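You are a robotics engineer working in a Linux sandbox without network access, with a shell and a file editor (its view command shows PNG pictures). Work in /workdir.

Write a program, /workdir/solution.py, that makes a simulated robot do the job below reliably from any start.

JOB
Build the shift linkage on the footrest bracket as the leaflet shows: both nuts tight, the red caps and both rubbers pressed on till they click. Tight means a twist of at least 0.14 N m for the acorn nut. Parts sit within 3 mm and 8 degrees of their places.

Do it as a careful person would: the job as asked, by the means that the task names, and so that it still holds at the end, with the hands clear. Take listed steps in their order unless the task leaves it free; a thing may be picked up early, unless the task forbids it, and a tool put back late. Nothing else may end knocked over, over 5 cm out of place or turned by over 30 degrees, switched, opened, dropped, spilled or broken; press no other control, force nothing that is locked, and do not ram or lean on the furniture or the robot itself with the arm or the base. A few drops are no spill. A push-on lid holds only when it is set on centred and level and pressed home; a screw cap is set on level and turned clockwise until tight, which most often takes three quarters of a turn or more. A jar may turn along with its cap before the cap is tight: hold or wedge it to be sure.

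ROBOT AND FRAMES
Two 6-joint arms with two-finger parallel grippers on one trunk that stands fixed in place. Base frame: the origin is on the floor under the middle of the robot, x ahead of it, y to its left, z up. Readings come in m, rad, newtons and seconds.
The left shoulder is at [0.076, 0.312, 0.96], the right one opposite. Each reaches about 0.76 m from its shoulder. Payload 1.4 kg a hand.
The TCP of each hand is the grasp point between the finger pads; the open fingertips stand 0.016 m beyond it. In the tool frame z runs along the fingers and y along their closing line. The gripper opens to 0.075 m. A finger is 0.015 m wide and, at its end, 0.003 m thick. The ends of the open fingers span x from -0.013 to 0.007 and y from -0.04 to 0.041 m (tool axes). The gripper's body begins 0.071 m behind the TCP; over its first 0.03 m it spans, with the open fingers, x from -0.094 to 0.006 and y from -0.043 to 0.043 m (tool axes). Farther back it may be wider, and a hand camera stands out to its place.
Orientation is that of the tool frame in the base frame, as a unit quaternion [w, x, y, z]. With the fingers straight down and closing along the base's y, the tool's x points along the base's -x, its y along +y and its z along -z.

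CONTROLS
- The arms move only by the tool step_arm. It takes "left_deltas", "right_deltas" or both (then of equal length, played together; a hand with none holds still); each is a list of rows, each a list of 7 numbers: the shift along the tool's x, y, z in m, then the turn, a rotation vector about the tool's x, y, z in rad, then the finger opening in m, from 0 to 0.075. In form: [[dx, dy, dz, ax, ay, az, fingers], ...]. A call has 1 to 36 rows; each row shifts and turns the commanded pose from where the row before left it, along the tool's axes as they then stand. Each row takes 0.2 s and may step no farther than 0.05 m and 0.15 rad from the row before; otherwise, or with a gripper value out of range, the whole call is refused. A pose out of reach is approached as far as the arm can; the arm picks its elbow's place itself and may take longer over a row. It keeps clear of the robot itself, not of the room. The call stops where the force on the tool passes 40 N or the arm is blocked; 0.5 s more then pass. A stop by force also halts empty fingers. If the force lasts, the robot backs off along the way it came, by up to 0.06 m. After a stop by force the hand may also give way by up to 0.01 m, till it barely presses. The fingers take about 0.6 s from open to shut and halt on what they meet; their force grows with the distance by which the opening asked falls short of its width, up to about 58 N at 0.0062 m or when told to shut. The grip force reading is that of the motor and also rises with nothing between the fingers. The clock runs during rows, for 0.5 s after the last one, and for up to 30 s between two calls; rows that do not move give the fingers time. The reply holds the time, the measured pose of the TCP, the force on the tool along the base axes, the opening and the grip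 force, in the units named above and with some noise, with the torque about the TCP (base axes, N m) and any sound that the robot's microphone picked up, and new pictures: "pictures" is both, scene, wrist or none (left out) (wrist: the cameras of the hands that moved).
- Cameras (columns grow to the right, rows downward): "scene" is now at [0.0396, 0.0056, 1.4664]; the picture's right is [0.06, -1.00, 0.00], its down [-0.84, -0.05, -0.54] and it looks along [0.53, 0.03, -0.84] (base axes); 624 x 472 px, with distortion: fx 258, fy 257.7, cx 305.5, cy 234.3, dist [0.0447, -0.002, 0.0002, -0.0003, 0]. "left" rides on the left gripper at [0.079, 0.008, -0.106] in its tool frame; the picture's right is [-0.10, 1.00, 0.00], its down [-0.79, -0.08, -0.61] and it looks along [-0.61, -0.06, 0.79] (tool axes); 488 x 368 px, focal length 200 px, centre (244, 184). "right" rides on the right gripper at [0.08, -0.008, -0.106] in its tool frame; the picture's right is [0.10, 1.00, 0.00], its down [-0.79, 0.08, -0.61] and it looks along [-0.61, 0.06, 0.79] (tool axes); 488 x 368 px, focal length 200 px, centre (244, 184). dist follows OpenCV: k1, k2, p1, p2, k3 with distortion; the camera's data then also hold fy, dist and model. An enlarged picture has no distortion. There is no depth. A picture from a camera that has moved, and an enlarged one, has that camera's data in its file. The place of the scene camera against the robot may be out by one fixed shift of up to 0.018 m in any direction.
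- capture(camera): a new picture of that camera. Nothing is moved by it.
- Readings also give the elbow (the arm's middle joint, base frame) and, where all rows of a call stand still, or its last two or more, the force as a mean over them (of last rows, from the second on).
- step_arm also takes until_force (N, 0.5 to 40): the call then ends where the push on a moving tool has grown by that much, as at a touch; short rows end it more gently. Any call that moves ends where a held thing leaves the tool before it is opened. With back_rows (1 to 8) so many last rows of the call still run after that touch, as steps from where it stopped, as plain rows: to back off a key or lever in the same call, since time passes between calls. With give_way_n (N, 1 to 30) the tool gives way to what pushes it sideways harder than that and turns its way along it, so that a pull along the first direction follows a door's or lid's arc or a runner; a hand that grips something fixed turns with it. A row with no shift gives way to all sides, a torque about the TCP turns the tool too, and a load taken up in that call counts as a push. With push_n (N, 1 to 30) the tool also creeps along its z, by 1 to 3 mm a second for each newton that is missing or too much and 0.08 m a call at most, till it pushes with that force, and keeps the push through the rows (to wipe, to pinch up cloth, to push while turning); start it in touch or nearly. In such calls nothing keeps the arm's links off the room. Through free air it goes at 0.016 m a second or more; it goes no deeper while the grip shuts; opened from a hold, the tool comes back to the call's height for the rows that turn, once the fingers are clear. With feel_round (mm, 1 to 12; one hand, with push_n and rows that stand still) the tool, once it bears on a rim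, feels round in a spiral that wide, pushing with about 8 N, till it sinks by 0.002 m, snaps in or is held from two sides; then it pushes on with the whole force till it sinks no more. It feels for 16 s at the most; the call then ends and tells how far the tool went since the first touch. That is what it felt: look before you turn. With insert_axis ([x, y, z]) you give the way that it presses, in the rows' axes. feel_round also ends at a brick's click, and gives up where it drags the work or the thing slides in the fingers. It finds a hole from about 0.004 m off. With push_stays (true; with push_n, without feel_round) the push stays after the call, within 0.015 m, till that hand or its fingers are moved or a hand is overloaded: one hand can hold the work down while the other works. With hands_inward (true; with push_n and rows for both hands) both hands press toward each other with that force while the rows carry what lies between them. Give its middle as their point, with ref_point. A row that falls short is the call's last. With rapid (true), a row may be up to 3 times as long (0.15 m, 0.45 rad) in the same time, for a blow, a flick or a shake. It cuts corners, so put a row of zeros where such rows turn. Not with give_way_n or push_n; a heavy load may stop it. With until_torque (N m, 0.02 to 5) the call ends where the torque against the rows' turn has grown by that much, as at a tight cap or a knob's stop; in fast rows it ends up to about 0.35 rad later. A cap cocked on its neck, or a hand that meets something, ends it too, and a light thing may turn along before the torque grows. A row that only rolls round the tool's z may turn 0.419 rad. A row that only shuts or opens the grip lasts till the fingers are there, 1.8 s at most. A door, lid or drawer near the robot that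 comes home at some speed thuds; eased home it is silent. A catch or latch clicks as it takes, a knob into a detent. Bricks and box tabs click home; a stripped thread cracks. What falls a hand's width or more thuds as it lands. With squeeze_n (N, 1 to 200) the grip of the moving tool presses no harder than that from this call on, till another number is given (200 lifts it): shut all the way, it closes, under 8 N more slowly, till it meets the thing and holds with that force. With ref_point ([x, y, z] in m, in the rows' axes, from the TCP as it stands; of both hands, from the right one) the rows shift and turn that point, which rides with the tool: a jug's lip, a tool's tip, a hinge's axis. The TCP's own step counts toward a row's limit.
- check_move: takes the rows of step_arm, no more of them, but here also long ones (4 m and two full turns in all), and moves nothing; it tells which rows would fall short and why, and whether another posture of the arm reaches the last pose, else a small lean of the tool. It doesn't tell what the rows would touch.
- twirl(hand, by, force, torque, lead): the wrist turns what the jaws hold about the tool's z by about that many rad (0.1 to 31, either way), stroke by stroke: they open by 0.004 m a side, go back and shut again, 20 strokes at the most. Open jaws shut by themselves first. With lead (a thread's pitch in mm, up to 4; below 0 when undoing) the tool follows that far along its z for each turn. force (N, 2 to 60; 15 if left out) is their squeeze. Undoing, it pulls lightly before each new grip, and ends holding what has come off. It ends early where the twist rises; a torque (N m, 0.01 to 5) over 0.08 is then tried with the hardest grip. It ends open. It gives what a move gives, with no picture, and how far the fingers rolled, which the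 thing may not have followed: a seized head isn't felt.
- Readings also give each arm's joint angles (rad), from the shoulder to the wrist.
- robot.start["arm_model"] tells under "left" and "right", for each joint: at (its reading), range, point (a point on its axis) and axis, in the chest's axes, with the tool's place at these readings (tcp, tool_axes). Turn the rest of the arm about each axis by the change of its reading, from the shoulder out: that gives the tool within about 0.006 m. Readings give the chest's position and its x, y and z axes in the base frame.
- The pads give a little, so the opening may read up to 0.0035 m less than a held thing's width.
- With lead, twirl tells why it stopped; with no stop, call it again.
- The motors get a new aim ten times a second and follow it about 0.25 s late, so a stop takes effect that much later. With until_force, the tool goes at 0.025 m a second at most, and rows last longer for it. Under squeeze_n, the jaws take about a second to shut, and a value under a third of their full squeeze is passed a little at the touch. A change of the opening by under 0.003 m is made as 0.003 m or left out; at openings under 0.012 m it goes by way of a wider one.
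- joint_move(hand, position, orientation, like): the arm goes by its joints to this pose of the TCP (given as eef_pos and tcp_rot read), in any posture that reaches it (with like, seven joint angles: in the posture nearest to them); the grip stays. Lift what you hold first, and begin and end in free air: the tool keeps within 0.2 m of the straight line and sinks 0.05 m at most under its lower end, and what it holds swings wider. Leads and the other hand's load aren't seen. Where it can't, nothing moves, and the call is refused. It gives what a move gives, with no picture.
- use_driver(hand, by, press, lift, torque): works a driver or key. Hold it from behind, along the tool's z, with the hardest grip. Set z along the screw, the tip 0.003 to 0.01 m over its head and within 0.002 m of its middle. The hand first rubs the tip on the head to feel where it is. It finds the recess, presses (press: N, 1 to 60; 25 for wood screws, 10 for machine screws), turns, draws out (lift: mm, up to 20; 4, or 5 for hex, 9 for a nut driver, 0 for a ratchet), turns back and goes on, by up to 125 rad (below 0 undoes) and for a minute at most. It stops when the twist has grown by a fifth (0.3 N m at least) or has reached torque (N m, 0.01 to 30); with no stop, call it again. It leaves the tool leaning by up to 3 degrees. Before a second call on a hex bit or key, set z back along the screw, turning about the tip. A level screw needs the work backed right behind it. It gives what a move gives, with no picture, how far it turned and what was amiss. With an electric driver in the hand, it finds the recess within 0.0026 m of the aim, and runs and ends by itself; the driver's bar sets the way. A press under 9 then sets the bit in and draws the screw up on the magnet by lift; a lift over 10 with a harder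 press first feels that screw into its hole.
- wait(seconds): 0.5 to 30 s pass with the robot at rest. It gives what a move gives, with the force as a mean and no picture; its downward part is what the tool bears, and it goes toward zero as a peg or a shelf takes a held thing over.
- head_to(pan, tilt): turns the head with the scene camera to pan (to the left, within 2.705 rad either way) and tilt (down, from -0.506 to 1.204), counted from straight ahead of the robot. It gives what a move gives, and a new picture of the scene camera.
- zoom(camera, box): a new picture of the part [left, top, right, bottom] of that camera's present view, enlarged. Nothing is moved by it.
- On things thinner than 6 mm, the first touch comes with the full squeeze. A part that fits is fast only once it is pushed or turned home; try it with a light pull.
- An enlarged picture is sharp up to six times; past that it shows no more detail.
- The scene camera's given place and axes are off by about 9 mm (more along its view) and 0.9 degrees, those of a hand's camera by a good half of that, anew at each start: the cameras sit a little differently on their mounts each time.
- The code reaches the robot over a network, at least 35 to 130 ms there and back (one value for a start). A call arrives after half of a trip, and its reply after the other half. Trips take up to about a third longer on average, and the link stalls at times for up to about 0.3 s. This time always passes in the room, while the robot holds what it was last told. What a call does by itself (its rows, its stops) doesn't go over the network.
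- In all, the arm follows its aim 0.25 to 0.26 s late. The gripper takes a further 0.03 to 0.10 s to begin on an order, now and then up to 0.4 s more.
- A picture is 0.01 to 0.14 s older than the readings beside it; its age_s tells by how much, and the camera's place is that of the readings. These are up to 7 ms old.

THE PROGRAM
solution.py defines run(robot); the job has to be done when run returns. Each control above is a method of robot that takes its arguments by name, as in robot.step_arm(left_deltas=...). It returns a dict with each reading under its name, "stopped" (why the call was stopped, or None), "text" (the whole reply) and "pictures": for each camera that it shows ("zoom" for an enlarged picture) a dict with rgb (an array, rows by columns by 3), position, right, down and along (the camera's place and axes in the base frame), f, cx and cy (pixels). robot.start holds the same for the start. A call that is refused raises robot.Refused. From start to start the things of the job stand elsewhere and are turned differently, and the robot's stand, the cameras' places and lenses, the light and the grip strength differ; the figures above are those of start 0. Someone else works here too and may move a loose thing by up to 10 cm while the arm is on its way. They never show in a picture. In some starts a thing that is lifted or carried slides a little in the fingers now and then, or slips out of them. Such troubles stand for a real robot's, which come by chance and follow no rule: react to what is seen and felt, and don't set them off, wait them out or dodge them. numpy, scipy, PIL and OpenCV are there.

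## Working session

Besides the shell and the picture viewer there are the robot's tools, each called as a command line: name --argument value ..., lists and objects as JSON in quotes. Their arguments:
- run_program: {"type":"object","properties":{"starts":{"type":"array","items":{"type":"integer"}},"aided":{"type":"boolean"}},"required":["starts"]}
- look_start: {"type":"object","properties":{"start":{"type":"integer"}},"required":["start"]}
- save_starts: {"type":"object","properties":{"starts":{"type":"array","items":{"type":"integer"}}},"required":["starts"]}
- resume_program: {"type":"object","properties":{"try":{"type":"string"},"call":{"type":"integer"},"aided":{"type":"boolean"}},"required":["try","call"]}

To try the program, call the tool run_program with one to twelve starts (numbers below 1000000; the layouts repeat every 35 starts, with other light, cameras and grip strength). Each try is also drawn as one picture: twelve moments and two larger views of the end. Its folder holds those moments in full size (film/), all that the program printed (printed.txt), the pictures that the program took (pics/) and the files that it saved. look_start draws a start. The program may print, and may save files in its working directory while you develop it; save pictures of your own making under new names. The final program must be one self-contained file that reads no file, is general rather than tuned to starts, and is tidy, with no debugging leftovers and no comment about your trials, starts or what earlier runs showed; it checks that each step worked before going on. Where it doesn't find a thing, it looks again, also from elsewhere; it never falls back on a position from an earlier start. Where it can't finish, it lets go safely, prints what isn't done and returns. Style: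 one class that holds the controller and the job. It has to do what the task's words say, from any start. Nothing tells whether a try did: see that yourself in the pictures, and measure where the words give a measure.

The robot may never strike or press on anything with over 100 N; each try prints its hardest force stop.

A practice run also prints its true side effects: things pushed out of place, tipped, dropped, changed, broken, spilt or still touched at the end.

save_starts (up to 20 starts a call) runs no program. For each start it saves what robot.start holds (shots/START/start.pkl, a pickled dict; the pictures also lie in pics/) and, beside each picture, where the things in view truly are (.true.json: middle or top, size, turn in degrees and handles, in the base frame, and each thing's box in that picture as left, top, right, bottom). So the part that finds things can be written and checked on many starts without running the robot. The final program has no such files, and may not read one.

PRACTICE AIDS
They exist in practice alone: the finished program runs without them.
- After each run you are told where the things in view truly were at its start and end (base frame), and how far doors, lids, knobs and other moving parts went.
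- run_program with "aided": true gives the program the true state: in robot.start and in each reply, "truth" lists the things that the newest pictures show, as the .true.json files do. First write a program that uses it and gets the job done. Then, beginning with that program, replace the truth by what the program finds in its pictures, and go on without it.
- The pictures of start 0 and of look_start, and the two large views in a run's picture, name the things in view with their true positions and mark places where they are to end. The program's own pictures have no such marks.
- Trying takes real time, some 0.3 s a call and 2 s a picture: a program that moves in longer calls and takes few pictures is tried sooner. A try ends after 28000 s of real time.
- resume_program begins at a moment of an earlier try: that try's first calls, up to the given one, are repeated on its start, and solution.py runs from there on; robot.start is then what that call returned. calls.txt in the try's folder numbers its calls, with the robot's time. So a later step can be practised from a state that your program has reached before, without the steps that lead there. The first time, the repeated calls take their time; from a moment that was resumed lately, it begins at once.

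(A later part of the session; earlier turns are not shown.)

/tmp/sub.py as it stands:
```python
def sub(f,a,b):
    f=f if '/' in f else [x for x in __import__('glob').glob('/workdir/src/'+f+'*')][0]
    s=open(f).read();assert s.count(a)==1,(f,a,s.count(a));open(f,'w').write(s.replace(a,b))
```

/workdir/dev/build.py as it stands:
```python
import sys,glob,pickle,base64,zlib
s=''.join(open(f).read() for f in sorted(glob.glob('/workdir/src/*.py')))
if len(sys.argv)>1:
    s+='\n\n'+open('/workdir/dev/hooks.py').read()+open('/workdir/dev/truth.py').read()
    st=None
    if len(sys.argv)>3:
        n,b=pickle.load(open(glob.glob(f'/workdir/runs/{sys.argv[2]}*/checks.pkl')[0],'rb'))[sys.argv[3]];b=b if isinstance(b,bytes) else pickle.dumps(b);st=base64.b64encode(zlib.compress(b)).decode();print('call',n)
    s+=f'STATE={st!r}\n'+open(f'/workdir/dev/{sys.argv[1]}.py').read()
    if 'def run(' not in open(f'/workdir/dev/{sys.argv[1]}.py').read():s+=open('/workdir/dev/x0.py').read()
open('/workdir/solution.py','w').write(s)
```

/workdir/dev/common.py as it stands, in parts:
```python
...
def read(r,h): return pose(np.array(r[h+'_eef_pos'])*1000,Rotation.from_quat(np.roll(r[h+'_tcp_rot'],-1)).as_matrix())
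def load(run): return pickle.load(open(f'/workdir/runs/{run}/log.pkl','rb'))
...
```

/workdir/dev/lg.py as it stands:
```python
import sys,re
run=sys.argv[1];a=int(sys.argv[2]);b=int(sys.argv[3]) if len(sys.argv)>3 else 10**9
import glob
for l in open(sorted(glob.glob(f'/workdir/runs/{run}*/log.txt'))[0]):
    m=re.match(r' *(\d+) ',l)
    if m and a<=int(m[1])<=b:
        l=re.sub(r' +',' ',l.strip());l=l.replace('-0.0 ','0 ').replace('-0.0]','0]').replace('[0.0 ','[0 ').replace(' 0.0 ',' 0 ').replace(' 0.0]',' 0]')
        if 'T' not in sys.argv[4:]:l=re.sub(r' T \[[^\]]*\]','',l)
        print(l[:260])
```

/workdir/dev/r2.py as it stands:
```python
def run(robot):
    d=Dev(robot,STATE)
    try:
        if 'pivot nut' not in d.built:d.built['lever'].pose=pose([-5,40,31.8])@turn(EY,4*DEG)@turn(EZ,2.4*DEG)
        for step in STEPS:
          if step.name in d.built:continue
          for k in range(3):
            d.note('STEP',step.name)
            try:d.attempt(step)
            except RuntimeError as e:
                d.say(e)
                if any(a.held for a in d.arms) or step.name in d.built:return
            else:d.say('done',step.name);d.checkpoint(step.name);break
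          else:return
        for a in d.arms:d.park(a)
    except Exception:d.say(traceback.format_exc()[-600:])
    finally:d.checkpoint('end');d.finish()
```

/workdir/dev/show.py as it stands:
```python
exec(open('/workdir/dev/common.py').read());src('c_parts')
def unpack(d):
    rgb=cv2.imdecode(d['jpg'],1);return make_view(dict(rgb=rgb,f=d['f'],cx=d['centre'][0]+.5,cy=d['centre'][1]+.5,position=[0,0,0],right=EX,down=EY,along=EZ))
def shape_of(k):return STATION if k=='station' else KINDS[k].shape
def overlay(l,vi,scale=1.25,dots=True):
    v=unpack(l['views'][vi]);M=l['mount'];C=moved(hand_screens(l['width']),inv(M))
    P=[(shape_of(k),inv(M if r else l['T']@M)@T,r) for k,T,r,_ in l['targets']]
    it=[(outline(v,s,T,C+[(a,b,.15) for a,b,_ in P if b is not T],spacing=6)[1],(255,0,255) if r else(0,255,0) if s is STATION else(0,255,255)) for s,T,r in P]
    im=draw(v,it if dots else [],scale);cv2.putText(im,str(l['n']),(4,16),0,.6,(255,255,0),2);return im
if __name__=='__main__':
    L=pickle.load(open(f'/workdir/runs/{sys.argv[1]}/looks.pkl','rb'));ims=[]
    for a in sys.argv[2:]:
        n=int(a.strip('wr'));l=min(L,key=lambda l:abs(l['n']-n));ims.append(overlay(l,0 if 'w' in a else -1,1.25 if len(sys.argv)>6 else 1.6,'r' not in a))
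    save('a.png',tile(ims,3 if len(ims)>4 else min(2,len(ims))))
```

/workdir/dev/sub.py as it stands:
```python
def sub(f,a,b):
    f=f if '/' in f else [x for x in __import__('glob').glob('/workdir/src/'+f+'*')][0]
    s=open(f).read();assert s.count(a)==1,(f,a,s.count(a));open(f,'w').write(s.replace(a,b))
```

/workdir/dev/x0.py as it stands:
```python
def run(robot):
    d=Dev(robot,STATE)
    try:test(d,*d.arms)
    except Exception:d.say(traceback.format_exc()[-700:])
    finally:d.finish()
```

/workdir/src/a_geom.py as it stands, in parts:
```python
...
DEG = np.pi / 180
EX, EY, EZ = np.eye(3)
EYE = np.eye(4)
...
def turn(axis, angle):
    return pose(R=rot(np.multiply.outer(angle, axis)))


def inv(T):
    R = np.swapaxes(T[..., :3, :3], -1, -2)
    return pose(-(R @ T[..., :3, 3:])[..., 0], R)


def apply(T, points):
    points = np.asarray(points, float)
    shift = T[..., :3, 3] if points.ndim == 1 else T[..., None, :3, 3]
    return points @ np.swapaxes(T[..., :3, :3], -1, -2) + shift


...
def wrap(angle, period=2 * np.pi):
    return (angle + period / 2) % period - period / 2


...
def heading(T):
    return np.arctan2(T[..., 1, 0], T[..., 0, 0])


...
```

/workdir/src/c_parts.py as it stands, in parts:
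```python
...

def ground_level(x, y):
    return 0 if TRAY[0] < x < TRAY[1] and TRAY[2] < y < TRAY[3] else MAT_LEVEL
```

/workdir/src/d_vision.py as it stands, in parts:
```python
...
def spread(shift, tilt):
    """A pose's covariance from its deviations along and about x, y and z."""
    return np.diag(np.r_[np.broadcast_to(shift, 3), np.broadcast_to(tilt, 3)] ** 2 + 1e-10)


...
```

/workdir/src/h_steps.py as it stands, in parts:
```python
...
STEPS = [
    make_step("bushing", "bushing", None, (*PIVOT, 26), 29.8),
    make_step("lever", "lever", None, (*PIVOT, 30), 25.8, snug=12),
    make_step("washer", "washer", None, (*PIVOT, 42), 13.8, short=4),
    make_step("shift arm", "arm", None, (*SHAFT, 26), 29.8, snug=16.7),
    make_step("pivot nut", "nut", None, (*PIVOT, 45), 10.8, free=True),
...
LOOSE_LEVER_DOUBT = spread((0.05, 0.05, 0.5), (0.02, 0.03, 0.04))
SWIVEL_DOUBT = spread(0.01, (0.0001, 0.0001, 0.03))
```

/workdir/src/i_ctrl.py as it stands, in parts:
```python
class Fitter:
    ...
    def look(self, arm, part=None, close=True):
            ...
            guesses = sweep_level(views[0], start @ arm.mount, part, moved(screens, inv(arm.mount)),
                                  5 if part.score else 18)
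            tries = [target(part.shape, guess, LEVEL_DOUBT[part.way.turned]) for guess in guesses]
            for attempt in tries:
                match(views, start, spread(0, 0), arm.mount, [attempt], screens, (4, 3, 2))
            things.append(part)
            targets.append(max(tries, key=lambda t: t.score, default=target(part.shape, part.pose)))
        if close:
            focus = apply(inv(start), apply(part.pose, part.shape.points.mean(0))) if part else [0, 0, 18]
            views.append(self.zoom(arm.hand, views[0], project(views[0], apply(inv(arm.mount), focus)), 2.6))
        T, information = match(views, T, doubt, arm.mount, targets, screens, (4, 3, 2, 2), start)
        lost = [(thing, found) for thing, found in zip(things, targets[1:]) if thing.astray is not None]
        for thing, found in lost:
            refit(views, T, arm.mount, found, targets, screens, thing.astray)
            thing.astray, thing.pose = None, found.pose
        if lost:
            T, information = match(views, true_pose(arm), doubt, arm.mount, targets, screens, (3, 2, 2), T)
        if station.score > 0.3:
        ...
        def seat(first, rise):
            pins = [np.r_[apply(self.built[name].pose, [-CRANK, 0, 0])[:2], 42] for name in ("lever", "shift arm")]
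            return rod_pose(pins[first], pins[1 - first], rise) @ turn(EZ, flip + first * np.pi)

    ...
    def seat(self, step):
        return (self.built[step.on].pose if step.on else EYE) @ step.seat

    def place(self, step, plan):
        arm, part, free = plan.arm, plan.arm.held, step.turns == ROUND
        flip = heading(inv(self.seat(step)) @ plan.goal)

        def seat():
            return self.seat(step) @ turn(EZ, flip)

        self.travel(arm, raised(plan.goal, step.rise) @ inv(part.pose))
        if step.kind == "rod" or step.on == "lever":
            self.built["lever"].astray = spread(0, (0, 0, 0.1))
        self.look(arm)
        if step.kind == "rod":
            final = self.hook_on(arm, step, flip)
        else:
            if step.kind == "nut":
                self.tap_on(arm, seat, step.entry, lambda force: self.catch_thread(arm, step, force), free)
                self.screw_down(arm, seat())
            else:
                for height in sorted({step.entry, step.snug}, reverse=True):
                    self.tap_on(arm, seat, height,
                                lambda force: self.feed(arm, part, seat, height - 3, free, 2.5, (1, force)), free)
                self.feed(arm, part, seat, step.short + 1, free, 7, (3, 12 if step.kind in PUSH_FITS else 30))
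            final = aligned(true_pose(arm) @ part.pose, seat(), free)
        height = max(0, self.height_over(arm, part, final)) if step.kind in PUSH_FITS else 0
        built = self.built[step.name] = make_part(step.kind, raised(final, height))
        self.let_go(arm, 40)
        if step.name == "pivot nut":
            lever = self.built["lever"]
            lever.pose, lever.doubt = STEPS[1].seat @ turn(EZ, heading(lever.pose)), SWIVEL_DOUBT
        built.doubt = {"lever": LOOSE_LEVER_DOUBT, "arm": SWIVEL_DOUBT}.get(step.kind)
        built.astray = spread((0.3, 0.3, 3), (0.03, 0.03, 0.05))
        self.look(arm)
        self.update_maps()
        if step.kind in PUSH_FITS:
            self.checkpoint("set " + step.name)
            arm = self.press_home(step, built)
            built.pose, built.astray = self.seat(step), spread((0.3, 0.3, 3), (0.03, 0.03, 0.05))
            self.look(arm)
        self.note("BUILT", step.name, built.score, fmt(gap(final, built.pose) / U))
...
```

```bash
cd /workdir; python3 dev/lg.py 038 440 500 T | sed -E 's/look sc ([^ ]+) d \[[^]]*\]/L/; s/built( [0-9.]+)+//' | cut -c1-170; echo ...; python3 dev/lg.py 038 612 627 T | cut -c1-200
```

```text
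440 step l 1 cmd [1.3 0.5 0.5] at [95.3 201.3 32.2] F [-0.7 0.2 -0.1] T [0.04 0. 0. ] w 33.9/0
442 L  lv 2.4 nut 0.66 at [94.8 201.6 0.2] 150.3
443 step l 2 cmd [0.2 0 -11.0] at [98.7 201.7 26.9] F [0.8 -0.6 0.2] T [ 0. -0.02 0.02] w 33.9/0
444 step l 1 cmd [-3.5 -0.4 -5.7] at [94.7 201.8 20.2] F [-1.0 0.6 -0.4] T [0. 0.01 0.04] w 33.9/0
445 step l 1 cmd [0.4 -0.3 0.7] at [94.5 201.3 20.3] F [0.3 -0.2 0.6] T [0.01 0.03 0.03] w 33.9/0
447 L  lv 2.7 nut 0.52 at [94.8 201.8 0.2] 155.9
448 step l 1 cmd [0.6 -0.6 0.6] at [94.0 201.6 21.7] F [-1.3 0 -0.3] T [-0.01 0.01 -0.03] w 33.9/0
449 step l 1 cmd [0.8 0 -0.3] at [96.5 201.5 22.7] F [2.4 -1.0 0.1] T [0. 0.02 0. ] w 33.9/0
450 step l 1 cmd [-0.8 0 -0.9] at [95.3 201.2 21.3] F [-1.0 -0.2 0] T [-0.02 0. -0.01] w 33.9/0
452 L  lv 2.7 nut 0.61 at [94.9 201.6 0.3] 150.6
453 step l 1 cmd [-0.1 1.0 -0.1] at [94.7 201.8 18.7] F [1.9 -0.2 1.2] T [-0.01 0.01 0.04] w 33.9/0
454 step l 1 cmd [0.4 -0.3 1.7] at [93.9 201.8 18.6] F [-4.1 1.1 0.4] T [ 0.01 -0.01 0. ] w 33.9/0
455 step l 1 cmd [1.0 -0.3 1.7] at [94.0 201.4 19.0] F [-2.1 0.8 -0.5] T [ 0.02 -0.04 -0.04] w 33.9/0
456 step l 1 cmd [0.9 0 1.5] at [95.0 201.7 20.1] F [-1.1 -0.8 -0.1] T [0. 0. 0.] w 33.9/0
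457 step l 1 cmd [0.2 -0.2 0.8] at [95.4 201.2 21.8] F [0.8 0.3 -0.3] T [0.03 0.01 0.01] w 33.9/0
459 L  lv 2.8 nut 0.65 at [94.9 201.6 0.4] 150.2
460 step l 3 cmd [0 0 0] at [96.3 201.9 23.5] F [2.1 -0.8 -0.8] T [-0.01 0.02 -0.04] w 18.0/28 {'squeeze_n': 30}
462 L  lv 2.5 nut 0.44 at [95.0 201.9 0.3] 145.0
463 step l 3 cmd [0 -0.1 24.9] at [94.1 202.8 45.0] F [-1.0 0.3 0.7] T [-0.01 0.01 0.05] w 18.0/28
465 L  lv 2.8 held 0.72 slid [0.1 -0.1 -0.2 0.1 0.8 0] at [94.4 202.3 21.8] tilt [0.8 -0.1] yaw 150.5 TRUE [94.0 202.0 32.0] t0 y150.0
466 step l 19 cmd [-137.9 -139.7 50.5] at [-1.3 40.6 106.4] F [0.9 0.4 -0.6] T [0.01 0.02 0. ] w 18.0/28
468 L  lv 2.8 held 0.67 slid [-0.3 -0.1 0.3 0.2 -1.4 0.1] at [-1.0 40.0 83.2] tilt [-1.9 2.2] yaw 119.9 TRUE [-2.0 42.0 94.0] t2 y120.0
469 step l 3 cmd [-3.6 -0.1 -23.8] at [-6.6 40.6 82.4] F [0.2 0 0.3] T [-0.03 0.02 0.01] w 18.0/28
470 step l 1 cmd [1.2 -0.6 0.3] at [-6.9 40.8 80.4] F [-1.6 0.5 -0.4] T [ 0. 0.01 -0.02] w 18.0/28
471 step l 1 cmd [1.4 -0.7 1.7] at [-4.4 38.5 80.8] F [2.6 -0.8 -0.1] T [0. 0.01 0. ] w 18.0/29
472 step l 1 cmd [-0.3 0.7 1.3] at [-4.8 39.0 80.7] F [-0.2 0.1 -0.8] T [-0.01 -0.04 0. ] w 18.0/29
473 step l 1 cmd [0 0.4 1.4] at [-5.0 39.4 81.3] F [2.2 -1.4 -0.2] T [-0.02 0.02 -0.01] w 18.0/28
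474 step l 1 cmd [0.1 0.1 1.0] at [-5.7 40.0 81.2] F [-0.7 -0.5 -1.3] T [-0.01 -0.01 -0.02] w 18.0/28
476 L  lv 2.8 held 0.51 slid [-0.3 -0.1 0.3 0.2 -1.4 0.1] at [-6.1 39.7 57.9] tilt [0.5 -0.1] yaw 120.1 TRUE [-6.0 41.0 68.0] t2 y120.0
477 step l 1 cmd [0.6 0.2 -2.5] at [-5.1 38.3 80.1] F [2.8 -0.9 -0.3] T [-0.03 0.02 0.02] w 18.0/28
479 L  lv 2.9 held 0.53 slid [-0.3 -0.1 0.3 0.2 -1.4 0.1] at [-5.9 40.2 56.2] tilt [0.3 -0.1] yaw 120.0 TRUE [-6.0 41.0 66.0] t2 y120.0
480 step l 1 cmd [0.6 0 -2.5] at [-5.3 40.1 79.1] F [-1.6 0.9 0] T [-0.01 0.03 -0.01] w 18.0/28
482 L  lv 2.9 held 0.53 slid [-0.3 -0.1 0.3 0.2 -1.4 0.1] at [-5.5 40.0 56.1] tilt [0.2 -0.1] yaw 120.0 TRUE [-6.0 41.0 66.0] t2 y120.0
483 step l 1 cmd [0.3 0.1 -2.5] at [-3.4 39.0 79.4] F [-0.9 -0.3 0.3] T [0. 0. 0.] w 18.0/28
485 L  lv 2.8 held 0.50 slid [-0.3 -0.1 0.3 0.2 -1.4 0.1] at [-3.6 38.8 55.7] tilt [-0.2 0.2] yaw 120.0 TRUE [-4.0 40.0 66.0] t2 y120.0
486 step l 1 cmd [-1.5 0.5 -2.5] at [-3.9 37.8 76.6] F [1.0 0.3 0.8] T [-0.07 0.05 0. ] w 18.0/28
488 L  lv 3.1 held 0.60 slid [-0.3 -0.1 0.3 0.2 -1.4 0.1] at [-4.3 38.2 53.1] tilt [-0.2 0.4] yaw 120.1 TRUE [-5.0 40.0 63.0] t0 y120.0
489 step l 1 cmd [-1.1 0.9 -2.5] at [-4.1 38.9 76.6] F [-0.1 0.4 -0.5] T [-0.04 0.03 0.01] w 18.0/27
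491 L  lv 3.0 held 0.56 slid [-0.3 -0.1 0.3 0.2 -1.4 0.1] at [-4.2 38.3 53.2] tilt [-0.2 0.4] yaw 120.0 TRUE [-5.0 40.0 63.0] t0 y120.0
492 step l 1 cmd [-1.0 0.8 -2.5] at [-3.8 37.9 76.6] F [0.9 -1.6 3.8] T [-0.03 0.02 0. ] w 18.0/27
494 L  lv 3.0 held 0.55 slid [-0.3 -0.1 0.3 0.2 -1.4 0.1] at [-4.3 38.3 53.1] tilt [-0.3 0.4] yaw 120.0 TRUE [-5.0 40.0 63.0] t0 y120.0
495 step l 10 cmd [-3.3 -2.1 -0.8] at [-5.6 38.7 75.7] F [-0.5 -1.1 4.3] T [-0.07 -0.08 0.07] w 18.0/28
496 step l 3 cmd [1.1 -3.9 2.3] at [-6.4 37.6 75.8] F [0.1 0.7 1.7] T [-0.07 0.09 -0.03] w 18.0/27
497 step l 1 cmd [9.6 -0.4 15.8] at [-6.1 37.6 76.8] F [-0.9 1.4 -6.6] T [-0.11 0.03 -0.06] w 18.0/27
498 step l 3 cmd [-10.5 -0.8 -14.3] at [-6.7 37.3 75.8] F [-0.1 0.9 -1.0] T [-0.12 0.05 0.01] w 18.0/28
499 step l 10 cmd [0.4 4.6 0.5] at [-4.5 34.9 75.0] F [0.8 -1.1 0.4] T [ 0.01 0. -0.06] w 30.2/0
...
612 step l 10 cmd [-0.8 -3.1 -0.5] at [-4.7 41.4 67.5] F [-2.1 -0.2 1.6] T [-0.03 -0.12 0.19] w 18.6/17 {'until_torque': 0.14, 'squeeze_n': 20}
613 step l 10 cmd [-3.3 1.6 0.4] at [-6.4 39.6 67.7] F [0.1 -0.4 -0.4] T [-0.02 -0.01 0.01] w 30.4/0
614 step l 10 cmd [1.4 -1.1 -0.6] at [-5.7 39.4 67.6] F [-0.3 0.7 -0.7] T [0. 0.1 0.01] w 18.6/15 {'until_torque': 0.14, 'squeeze_n': 20} stopped in row 3 (left hand): the torque grew by the amount as
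615 step l 2 cmd [0 -0.1 0] at [-5.3 38.7 67.4] F [1.4 0.1 2.2] T [0.02 0.18 0.08] w 18.3/40 {'squeeze_n': 45}
616 step l 2 cmd [0 0 0] at [-5.3 38.9 67.6] F [2.0 -0.6 0.1] T [0. 0.14 0.12] w 18.3/40
617 step l 2 cmd [0 -0.1 0] at [-5.4 39.0 67.7] F [-0.1 -1.1 1.3] T [ 0.01 -0.18 0.23] w 18.0/40 {'squeeze_n': 45}
618 step l 2 cmd [0 0 0] at [-5.3 39.0 67.7] F [0.6 -0.2 1.1] T [ 0.03 -0.05 0.24] w 18.0/40
619 step l 2 cmd [0 -0.1 0] at [-5.5 39.0 67.8] F [0.2 -1.3 0.1] T [-0.03 -0.21 0.25] w 18.3/41 {'squeeze_n': 45}
620 step l 2 cmd [0 0 0] at [-5.5 39.0 67.7] F [-0.5 -0.1 -0.7] T [-0.01 -0.01 0.25] w 18.3/40
621 step l 2 cmd [0 -0.1 0] at [-5.5 39.0 67.7] F [-0.1 -0.1 -0.7] T [-0.02 -0.21 0.28] w 18.3/40 {'squeeze_n': 45}
622 step l 2 cmd [0 0 0] at [-5.5 39.0 67.7] F [-0.5 0.2 -0.4] T [ 0. -0.11 0.28] w 18.3/41
623 step l 3 cmd [0 0 0] at [-5.4 39.1 67.7] F [0.4 -1.0 -0.9] T [ 0. -0.07 0.25] w 18.3/41
624 step l 2 cmd [0 0 0] at [-5.8 39.7 67.6] F [-0.4 0.2 0.2] T [-0.03 0.01 0. ] w 28.1/0
625 step l 4 cmd [-0.3 -0.7 40.0] at [-6.2 39.5 103.8] F [-1.3 0.2 -0.3] T [-0.03 -0.05 -0.06] w 28.1/0
627 look sc 0.77/1062 d [0.4 0.5 0.3 -0.1 0 0.1] built 0.00 0.58 0.69 0.00 0.72 lv 1.5
627 BUILT pivot nut 0.7193596 [0 -0.2 1.3 -1.3 -0.2 -1.6]
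627 done pivot nut
627 CHECKPOINT pivot nut
627 STEP shaft nut
```

```bash
cd /workdir; python3 dev/lg.py 038 847 1010 | grep -E "held|STEP|BUILT|PICK| rod " | sed -E 's/look sc [^ ]+ d \[[^]]*\]//; s/built( [0-9.]+)+//' | cut -c1-175
```

```text
847 BUILT shaft nut 0.6066451 [-0.1 -0.3 0.4 1.5 -0.6 2.1]
847 STEP rod
856 PICK rod left cost 0.18 direct from [120.0 -10.0 16.0] z [3.4 1.7 -9.3] x [-0.6 9.8 1.6] place z [3.2 2.1 -9.3] x [-1.7 9.7 1.6] open 21.2
859   lv 1.5 rod 0.59 at [119.9 -10.2 16.3] -0.0
864   lv 2.1 rod 0.55 at [120.6 -9.9 16.5] 0.2
868   lv 2.2 rod 0.59 at [120.7 -9.9 16.6] 0.4
875   lv 2.1 rod 0.62 at [120.7 -10.3 16.8] 0.5
878   lv 2.0 rod 0.71 at [121.1 -10.5 16.8] 0.4
881   lv 1.7 held 0.57 slid [0 -0.1 0 -0.1 0.2 0.2] at [117.4 -8.3 31.6] tilt [0.4 -0.7] yaw 0.3 TRUE [118.0 -7.0 35.0] t1 y0.0
884   lv 1.3 held 0.67 slid [0.1 0.2 0.5 -0.1 0 0.1] at [-54.8 -37.3 86.2] tilt [-0.1 0.8] yaw 6.2 TRUE [-55.0 -37.0 89.0] t1 y6.0
888   lv 1.4 held 0.54 slid [0.1 0.2 0.5 -0.1 0 0.1] at [-50.7 -31.3 64.5] tilt [-0.1 2.2] yaw 5.8 TRUE [-50.0 -31.0 66.0] t3 y6.0
891   lv 1.5 held 0.53 slid [0.1 0.2 0.5 -0.1 0 0.1] at [-50.3 -30.8 64.3] tilt [-0.1 2.2] yaw 5.7 TRUE [-50.0 -30.0 66.0] t2 y6.0
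894   lv 1.5 held 0.54 slid [0.1 0.2 0.5 -0.1 0 0.1] at [-50.3 -30.7 64.3] tilt [-0.1 2.2] yaw 5.7 TRUE [-50.0 -30.0 66.0] t2 y6.0
897   lv 1.3 held 0.54 slid [0.1 0.2 0.5 -0.1 0 0.1] at [-49.9 -30.4 63.5] tilt [-0.1 2.2] yaw 5.6 TRUE [-50.0 -30.0 65.0] t2 y6.0
900   lv 1.4 held 0.54 slid [0.1 0.2 0.5 -0.1 0 0.1] at [-49.7 -30.2 63.4] tilt [-0.1 2.2] yaw 5.7 TRUE [-49.0 -30.0 65.0] t2 y6.0
903   lv 1.5 held 0.52 slid [0.1 0.2 0.5 -0.1 0 0.1] at [-49.7 -30.1 62.9] tilt [-0.1 2.1] yaw 5.7 TRUE [-49.0 -30.0 65.0] t2 y6.0
906   lv 1.4 held 0.53 slid [0.1 0.2 0.5 -0.1 0 0.1] at [-49.6 -30.3 61.2] tilt [0.1 1.9] yaw 5.7 TRUE [-49.0 -30.0 63.0] t1 y6.0
909   lv 1.4 held 0.53 slid [0.1 0.2 0.5 -0.1 0 0.1] at [-49.6 -30.2 60.9] tilt [0.1 2.0] yaw 5.7 TRUE [-49.0 -30.0 63.0] t1 y6.0
912   lv 2.4 held 0.53 slid [0.1 0.2 0.5 -0.1 0 0.1] at [-49.6 -30.2 60.4] tilt [0.2 2.1] yaw 5.8 TRUE [-49.0 -30.0 62.0] t2 y6.0
915   lv 2.0 held 0.53 slid [0.1 0.2 0.5 -0.1 0 0.1] at [-49.6 -30.2 60.4] tilt [0.2 2.1] yaw 5.9 TRUE [-49.0 -30.0 62.0] t2 y6.0
918   lv 2.0 held 0.53 slid [0.1 0.2 0.5 -0.1 0 0.1] at [-49.6 -30.2 60.4] tilt [0.1 2.1] yaw 5.9 TRUE [-49.0 -30.0 62.0] t2 y6.0
922   lv 1.9 held 0.66 slid [0.4 0.4 0.9 -0.1 0.8 0] at [-50.5 -29.2 60.2] tilt [0.4 1.4] yaw 6.5 TRUE [-50.0 -29.0 63.0] t1 y7.0
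926   lv 1.9 held 0.62 slid [0.4 0.4 0.9 -0.1 0.8 0] at [-50.3 -31.4 64.8] tilt [0.3 2.3] yaw 6.3 TRUE [-50.0 -31.0 67.0] t2 y7.0
929   lv 1.9 held 0.65 slid [0.4 0.4 0.9 -0.1 0.8 0] at [-50.0 -31.6 63.1] tilt [0.1 2.5] yaw 6.1 TRUE [-50.0 -32.0 65.0] t2 y6.0
932   lv 2.1 held 0.70 slid [0.4 0.4 0.9 -0.1 0.8 0] at [-50.8 -31.4 61.4] tilt [0.1 2.4] yaw 5.9 TRUE [-51.0 -31.0 64.0] t2 y6.0
935   lv 1.5 held 0.69 slid [0.4 0.4 0.9 -0.1 0.8 0] at [-50.7 -31.6 61.4] tilt [0 2.4] yaw 5.9 TRUE [-51.0 -31.0 64.0] t2 y6.0
938   lv 1.5 held 0.70 slid [0.4 0.4 0.9 -0.1 0.8 0] at [-50.7 -31.6 61.4] tilt [0 2.4] yaw 5.8 TRUE [-51.0 -31.0 64.0] t2 y6.0
941   lv 1.3 held 0.70 slid [0.4 0.4 0.9 -0.1 0.8 0] at [-50.7 -31.6 61.3] tilt [0 2.4] yaw 5.9 TRUE [-51.0 -31.0 64.0] t2 y6.0
944   lv 0.9 held 0.69 slid [0.4 0.4 0.9 -0.1 0.8 0] at [-50.6 -31.5 61.0] tilt [0 2.4] yaw 5.8 TRUE [-51.0 -31.0 63.0] t2 y6.0
947   lv 1.5 held 0.71 slid [0.4 0.4 0.9 -0.1 0.8 0] at [-50.7 -31.3 61.0] tilt [0 2.4] yaw 5.7 TRUE [-51.0 -31.0 63.0] t2 y6.0
950   lv 1.6 held 0.70 slid [0.4 0.4 0.9 -0.1 0.8 0] at [-50.7 -31.3 60.9] tilt [0 2.4] yaw 5.7 TRUE [-51.0 -31.0 63.0] t2 y6.0
953   lv 1.8 held 0.71 slid [0.4 0.4 0.9 -0.1 0.8 0] at [-50.7 -31.2 60.0] tilt [0.1 2.5] yaw 5.6 TRUE [-51.0 -31.0 62.0] t2 y6.0
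956   lv 1.7 held 0.70 slid [0.4 0.4 0.9 -0.1 0.8 0] at [-50.7 -31.1 60.0] tilt [0.1 2.5] yaw 5.6 TRUE [-51.0 -31.0 62.0] t2 y6.0
959   lv 1.6 held 0.71 slid [0.4 0.4 0.9 -0.1 0.8 0] at [-50.9 -31.3 60.0] tilt [0.2 2.4] yaw 5.8 TRUE [-51.0 -31.0 62.0] t2 y6.0
962   lv 1.8 held 0.71 slid [0.4 0.4 0.9 -0.1 0.8 0] at [-50.9 -31.3 60.0] tilt [0.2 2.4] yaw 5.8 TRUE [-51.0 -31.0 62.0] t2 y6.0
965   lv 1.8 held 0.70 slid [0.4 0.4 0.9 -0.1 0.8 0] at [-50.9 -31.4 60.1] tilt [0.2 2.4] yaw 5.8 TRUE [-51.0 -31.0 62.0] t2 y6.0
968   lv 1.8 held 0.71 slid [0.4 0.4 0.9 -0.1 0.8 0] at [-50.8 -31.4 60.0] tilt [0.3 2.4] yaw 5.8 TRUE [-51.0 -31.0 62.0] t2 y6.0
971   lv 1.9 held 0.70 slid [0.4 0.4 0.9 -0.1 0.8 0] at [-50.8 -31.4 60.0] tilt [0.3 2.4] yaw 5.8 TRUE [-51.0 -31.0 62.0] t2 y6.0
975   lv 1.9 held 0.65 slid [0.4 -0.1 0.5 -0.2 0.5 0.5] at [-52.4 -29.5 60.6] tilt [0.4 2.0] yaw 5.4 TRUE [-52.0 -29.0 63.0] t2 y7.0
980   lv 1.8 held 0.35 slid [-0.7 0.4 0.5 -0.2 0.5 0.5] at [-51.0 -31.8 64.4] tilt [0.1 2.5] yaw 5.7 TRUE [-51.0 -31.0 67.0] t2 y7.0
983   lv 1.9 held 0.32 slid [-0.7 0.4 0.5 -0.2 0.5 0.5] at [-50.1 -32.1 64.3] tilt [-0.1 2.7] yaw 5.7 TRUE [-50.0 -31.0 66.0] t3 y7.0
986   lv 1.9 held 0.33 slid [-0.7 0.4 0.5 -0.2 0.5 0.5] at [-50.0 -31.9 62.9] tilt [-0.2 2.8] yaw 5.7 TRUE [-50.0 -31.0 65.0] t3 y7.0
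989   lv 1.9 held 0.35 slid [-0.7 0.4 0.5 -0.2 0.5 0.5] at [-49.5 -31.9 60.9] tilt [-0.1 2.6] yaw 5.9 TRUE [-49.0 -31.0 63.0] t2 y7.0
992   lv 1.6 held 0.36 slid [-0.7 0.4 0.5 -0.2 0.5 0.5] at [-49.5 -31.8 60.6] tilt [0 2.6] yaw 5.9 TRUE [-49.0 -31.0 63.0] t2 y7.0
995   lv 1.9 held 0.37 slid [-0.7 0.4 0.5 -0.2 0.5 0.5] at [-49.6 -31.1 60.4] tilt [0 2.4] yaw 5.9 TRUE [-50.0 -30.0 63.0] t2 y7.0
998   lv 1.9 held 0.36 slid [-0.7 0.4 0.5 -0.2 0.5 0.5] at [-49.7 -30.5 60.3] tilt [-0.1 2.4] yaw 5.9 TRUE [-50.0 -29.0 62.0] t3 y7.0
1001   lv 2.3 held 0.36 slid [-0.7 0.4 0.5 -0.2 0.5 0.5] at [-49.7 -30.7 60.2] tilt [-0.1 2.3] yaw 5.9 TRUE [-50.0 -29.0 62.0] t3 y7.0
1004   lv 2.5 held 0.37 slid [-0.7 0.4 0.5 -0.2 0.5 0.5] at [-49.7 -30.5 60.2] tilt [-0.1 2.4] yaw 5.9 TRUE [-50.0 -29.0 62.0] t3 y7.0
1007   lv 1.9 held 0.34 slid [-0.7 0.4 0.5 -0.2 0.5 0.5] at [-49.7 -30.6 60.3] tilt [-0.1 2.4] yaw 5.9 TRUE [-50.0 -29.0 62.0] t3 y7.0
1010   lv 1.9 held 0.37 slid [-0.7 0.4 0.5 -0.2 0.5 0.5] at [-49.7 -30.6 60.2] tilt [-0.1 2.4] yaw 5.9 TRUE [-50.0 -29.0 62.0] t3 y7.0
```

```bash
cd /workdir; export OMP_NUM_THREADS=1; python3 dev/show.py 038_start1 878w 884w 888w 878 884 888; python3 - <<'E'
exec(open('/workdir/dev/common.py').read())
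L=pickle.load(open('/workdir/runs/038_start1/looks.pkl','rb'))
print([(l['n'],round(heading(t[1])/DEG,1),round(t[3],2)) for l in L for t in l['targets'] if t[0]=='arm' and l['n']>680 and l['n']<900])
E
```

```text
[(681, np.float64(4.2), 0.0), (684, np.float64(4.2), 0.0), (687, np.float64(6.2), np.float32(0.4)), (691, np.float64(7.1), np.float32(0.33)), (694, np.float64(7.0), np.float32(0.28)), (697, np.float64(6.7), np.float32(0.39)), (700, np.float64(5.4), np.float32(0.43)), (703, np.float64(6.6), np.float32(0.33)), (706, np.float64(6.7), np.float32(0.33)), (709, np.float64(6.3), np.float32(0.36)), (712, np.float64(6.5), np.float32(0.34)), (715, np.float64(6.5), np.float32(0.34)), (722, np.float64(6.3), np.float32(0.39)), (736, np.float64(7.5), np.float32(0.37)), (747, np.float64(7.2), np.float32(0.32)), (758, np.float64(7.5), np.float32(0.35)), (770, np.float64(6.8), np.float32(0.37)), (781, np.float64(6.8), np.float32(0.35)), (796, np.float64(7.4), np.float32(0.35)), (809, np.float64(7.0), np.float32(0.35)), (822, np.float64(7.7), np.float32(0.34)), (847, np.float64(6.2), np.float32(0.37)), (859, np.float64(6.2), 0.0), (864, np.float64(6.2), 0.0), (868, np.float64(2.7), np.float32(0.61)), (875, np.float64(2.5), np.float32(1.0)), (878, np.float64(2.4), np.float32(1.0)), (881, np.float64(0.4), np.float32(0.64)), (884, np.float64(0.8), np.float32(0.64)), (888, np.float64(1.1), np.float32(0.49)), (891, np.float64(1.2), np.float32(0.51)), (894, np.float64(1.2), np.float32(0.5)), (897, np.float64(1.3), np.float32(0.45))]
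```

View /workdir/tmp/a.png

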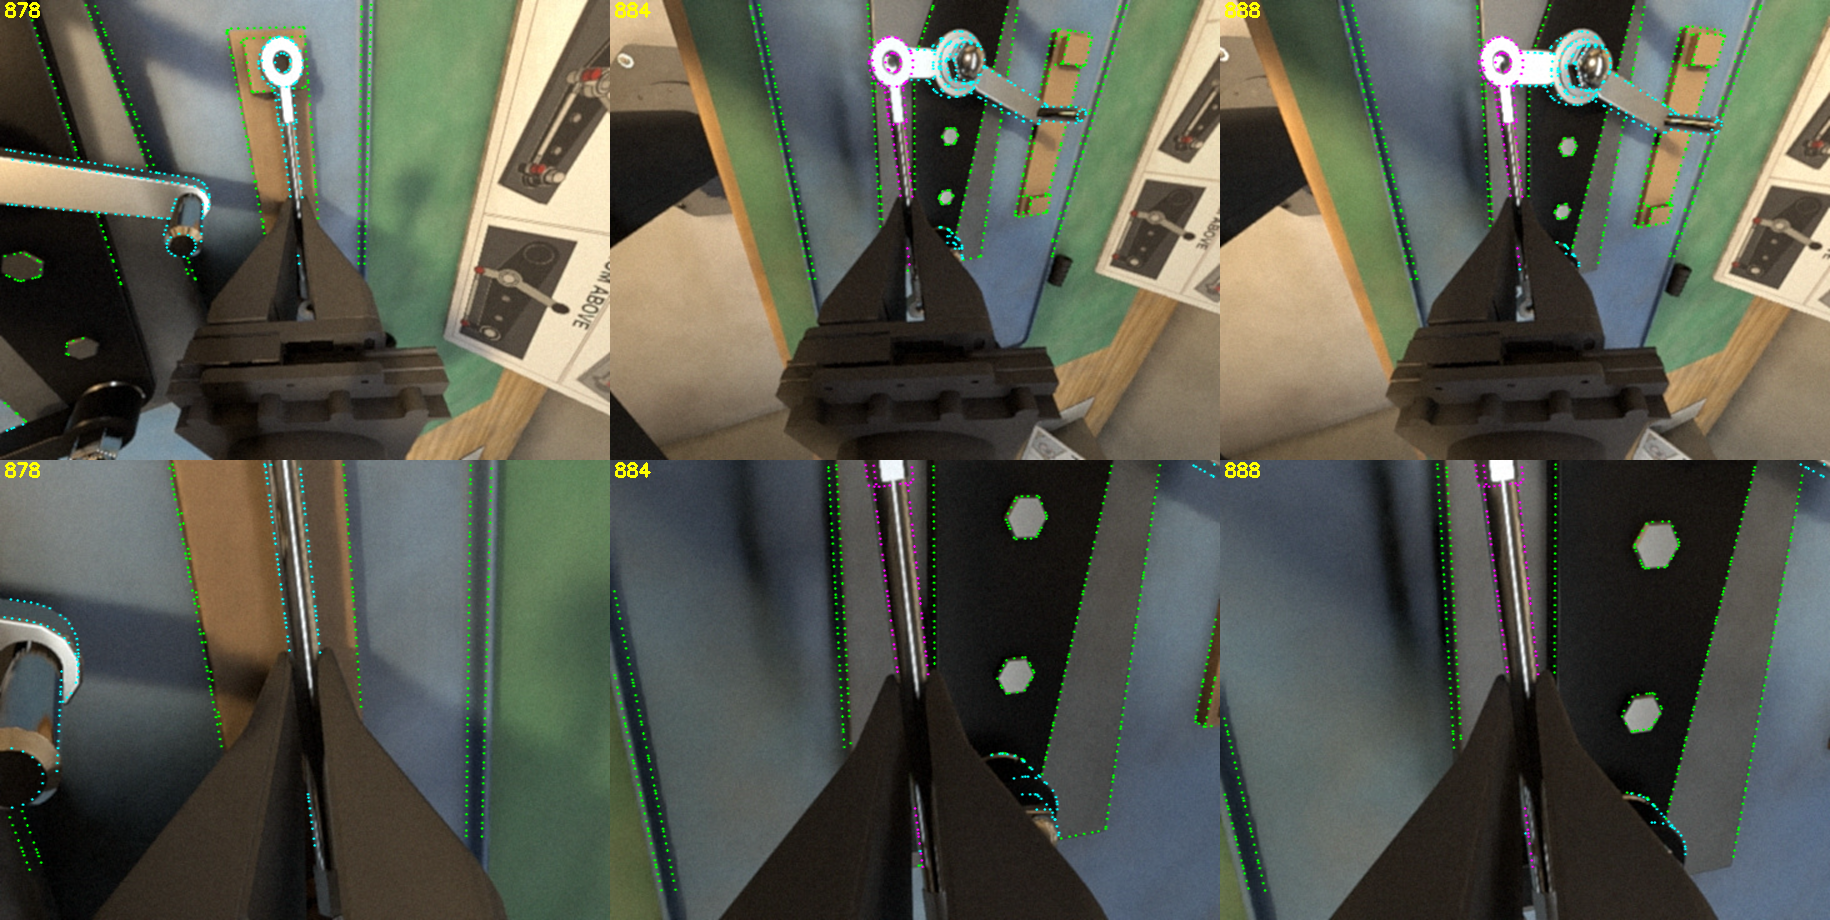

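```bash
cd /workdir; export OMP_NUM_THREADS=1; python3 - <<'E'
exec(open('dev/sub.py').read())
sub('i_','''            focus = apply(inv(start), apply(part.pose, part.shape.points.mean(0))) if part else [0, 0, 18]
''','''            focus = mouth(part, inv(start)) if part else mouth(arm.held, EYE) if arm.held else [0, 0, 18]
''')
sub('c_','def ground_level(','''def mouth(part, T):
    """Where the part's hole opens, in the tool frame that T leads to; of the rod's eyes, the one by the camera."""
    ends = [[0, 70, 4], [0, -70, 4]] if part.kind == "rod" else [[0, 0, 4]]
    return max(apply(T @ part.pose, ends), key=lambda point: point[0])


def ground_level(''')
sub('i_','''        flip = heading(inv(self.seat(step)) @ plan.goal)
''','''        flip = heading(inv(self.seat(step)) @ plan.goal)
        flip -= wrap(flip, 2 * np.pi / step.turns)
''')
sub('i_','''        built.doubt = {"lever": LOOSE_LEVER_DOUBT, "arm": SWIVEL_DOUBT}.get(step.kind)
''','''        built.doubt = LOOSE_LEVER_DOUBT if step.kind == "lever" else None
''')
sub('i_','''            self.built["lever"].astray = spread(0, (0, 0, 0.1))
''','''            self.built["lever"].astray = spread(0, (0, 0, 0.1))
        if step.kind == "cap":
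            self.built[step.on].doubt = SWIVEL_DOUBT
''')
s=open('dev/r2.py').read()
s=s.replace("        for step in STEPS:","        d.built['shift arm'].doubt=None;d.built['shift arm'].pose=STEPS[3].seat@turn(EZ,-.7*DEG)\n        for step in STEPS:")
open('dev/r2.py','w').write(s)
E
python3 dev/build.py r2 038 "shaft nut"
```

```text
call 847
```

resume_program --try "038_start1" --call 847 --aided true

```text
start 1: the program ran to its end; ended at 1368 s after 413 calls; force stops 0; side effects: none; picture: runs/039_start1/film.png
truly, at the start (base frame, m): pivot bushing middle [0.385, 0.429, 0.748], turned 31.0 degrees; shift lever middle [0.462, 0.321, 0.768], turned -105.0 degrees; thrust washer middle [0.34, 0.335, 0.759], turned -90.0 degrees; shift arm middle [0.438, -0.101, 0.76], turned 99.0 degrees; shift rod middle [0.535, 0.07, 0.764], turned -90.0 degrees; acorn nut middle [0.421, 0.25, 0.753], turned 61.0 degrees; acorn nut middle [0.354, -0.307, 0.749], turned 111.0 degrees; rod retaining cap middle [0.54, 0.25, 0.751], turned -90.0 degrees; rod retaining cap middle [0.446, -0.184, 0.751], turned 149.0 degrees; small toe rubber middle [0.61, -0.109, 0.75], turned -8.0 degrees; large foot peg rubber middle [0.48, -0.228, 0.76], turned 95.0 degrees; footrest bracket middle [0.415, 0.08, 0.797], turned -90.0 degrees; blue job tray middle [0.44, 0.08, 0.746], turned -90.0 degrees; washer rest middle [0.34, 0.335, 0.751], turned -90.0 degrees; adjuster nut middle [0.386, -0.38, 0.752], turned -90.0 degrees; rod rest middle [0.535, 0.07, 0.752], turned -90.0 degrees
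truly, at the end (base frame, m): shift lever middle [0.425, 0.111, 0.798], turned -90.0 degrees; thrust washer middle [0.41, 0.121, 0.787], turned 147.0 degrees; shift arm middle [0.392, -0.019, 0.786], turned -91.0 degrees; shift rod middle [0.365, 0.051, 0.79], turned -90.0 degrees; acorn nut middle [0.41, 0.121, 0.798], turned 24.0 degrees; acorn nut middle [0.41, -0.019, 0.798], turned 21.0 degrees; rod retaining cap middle [0.365, 0.121, 0.801], turned -164.0 degrees; rod retaining cap middle [0.365, -0.019, 0.801], turned 73.0 degrees; small toe rubber middle [0.61, -0.109, 0.75], turned -8.0 degrees; large foot peg rubber middle [0.48, -0.228, 0.76], turned 95.0 degrees; inner release ramp middle [0.447, -0.406, 0.752], turned 65.0 degrees; adjuster nut middle [0.386, -0.38, 0.752], turned -90.0 degrees; finned derby cover middle [0.577, -0.455, 0.753], turned 110.0 degrees; release parts board middle [0.423, -0.45, 0.75], turned -90.0 degrees; rod rest middle [0.535, 0.07, 0.752], turned -90.0 degrees; blue job tray middle [0.44, 0.08, 0.746], turned -90.0 degrees
989 done rod
1099 done lever's cap
1204 done shift arm's cap
1220 the peg rubber is not where it was seen
1236 the peg rubber is not where it was seen
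1260 the peg rubber is not where it was seen
```

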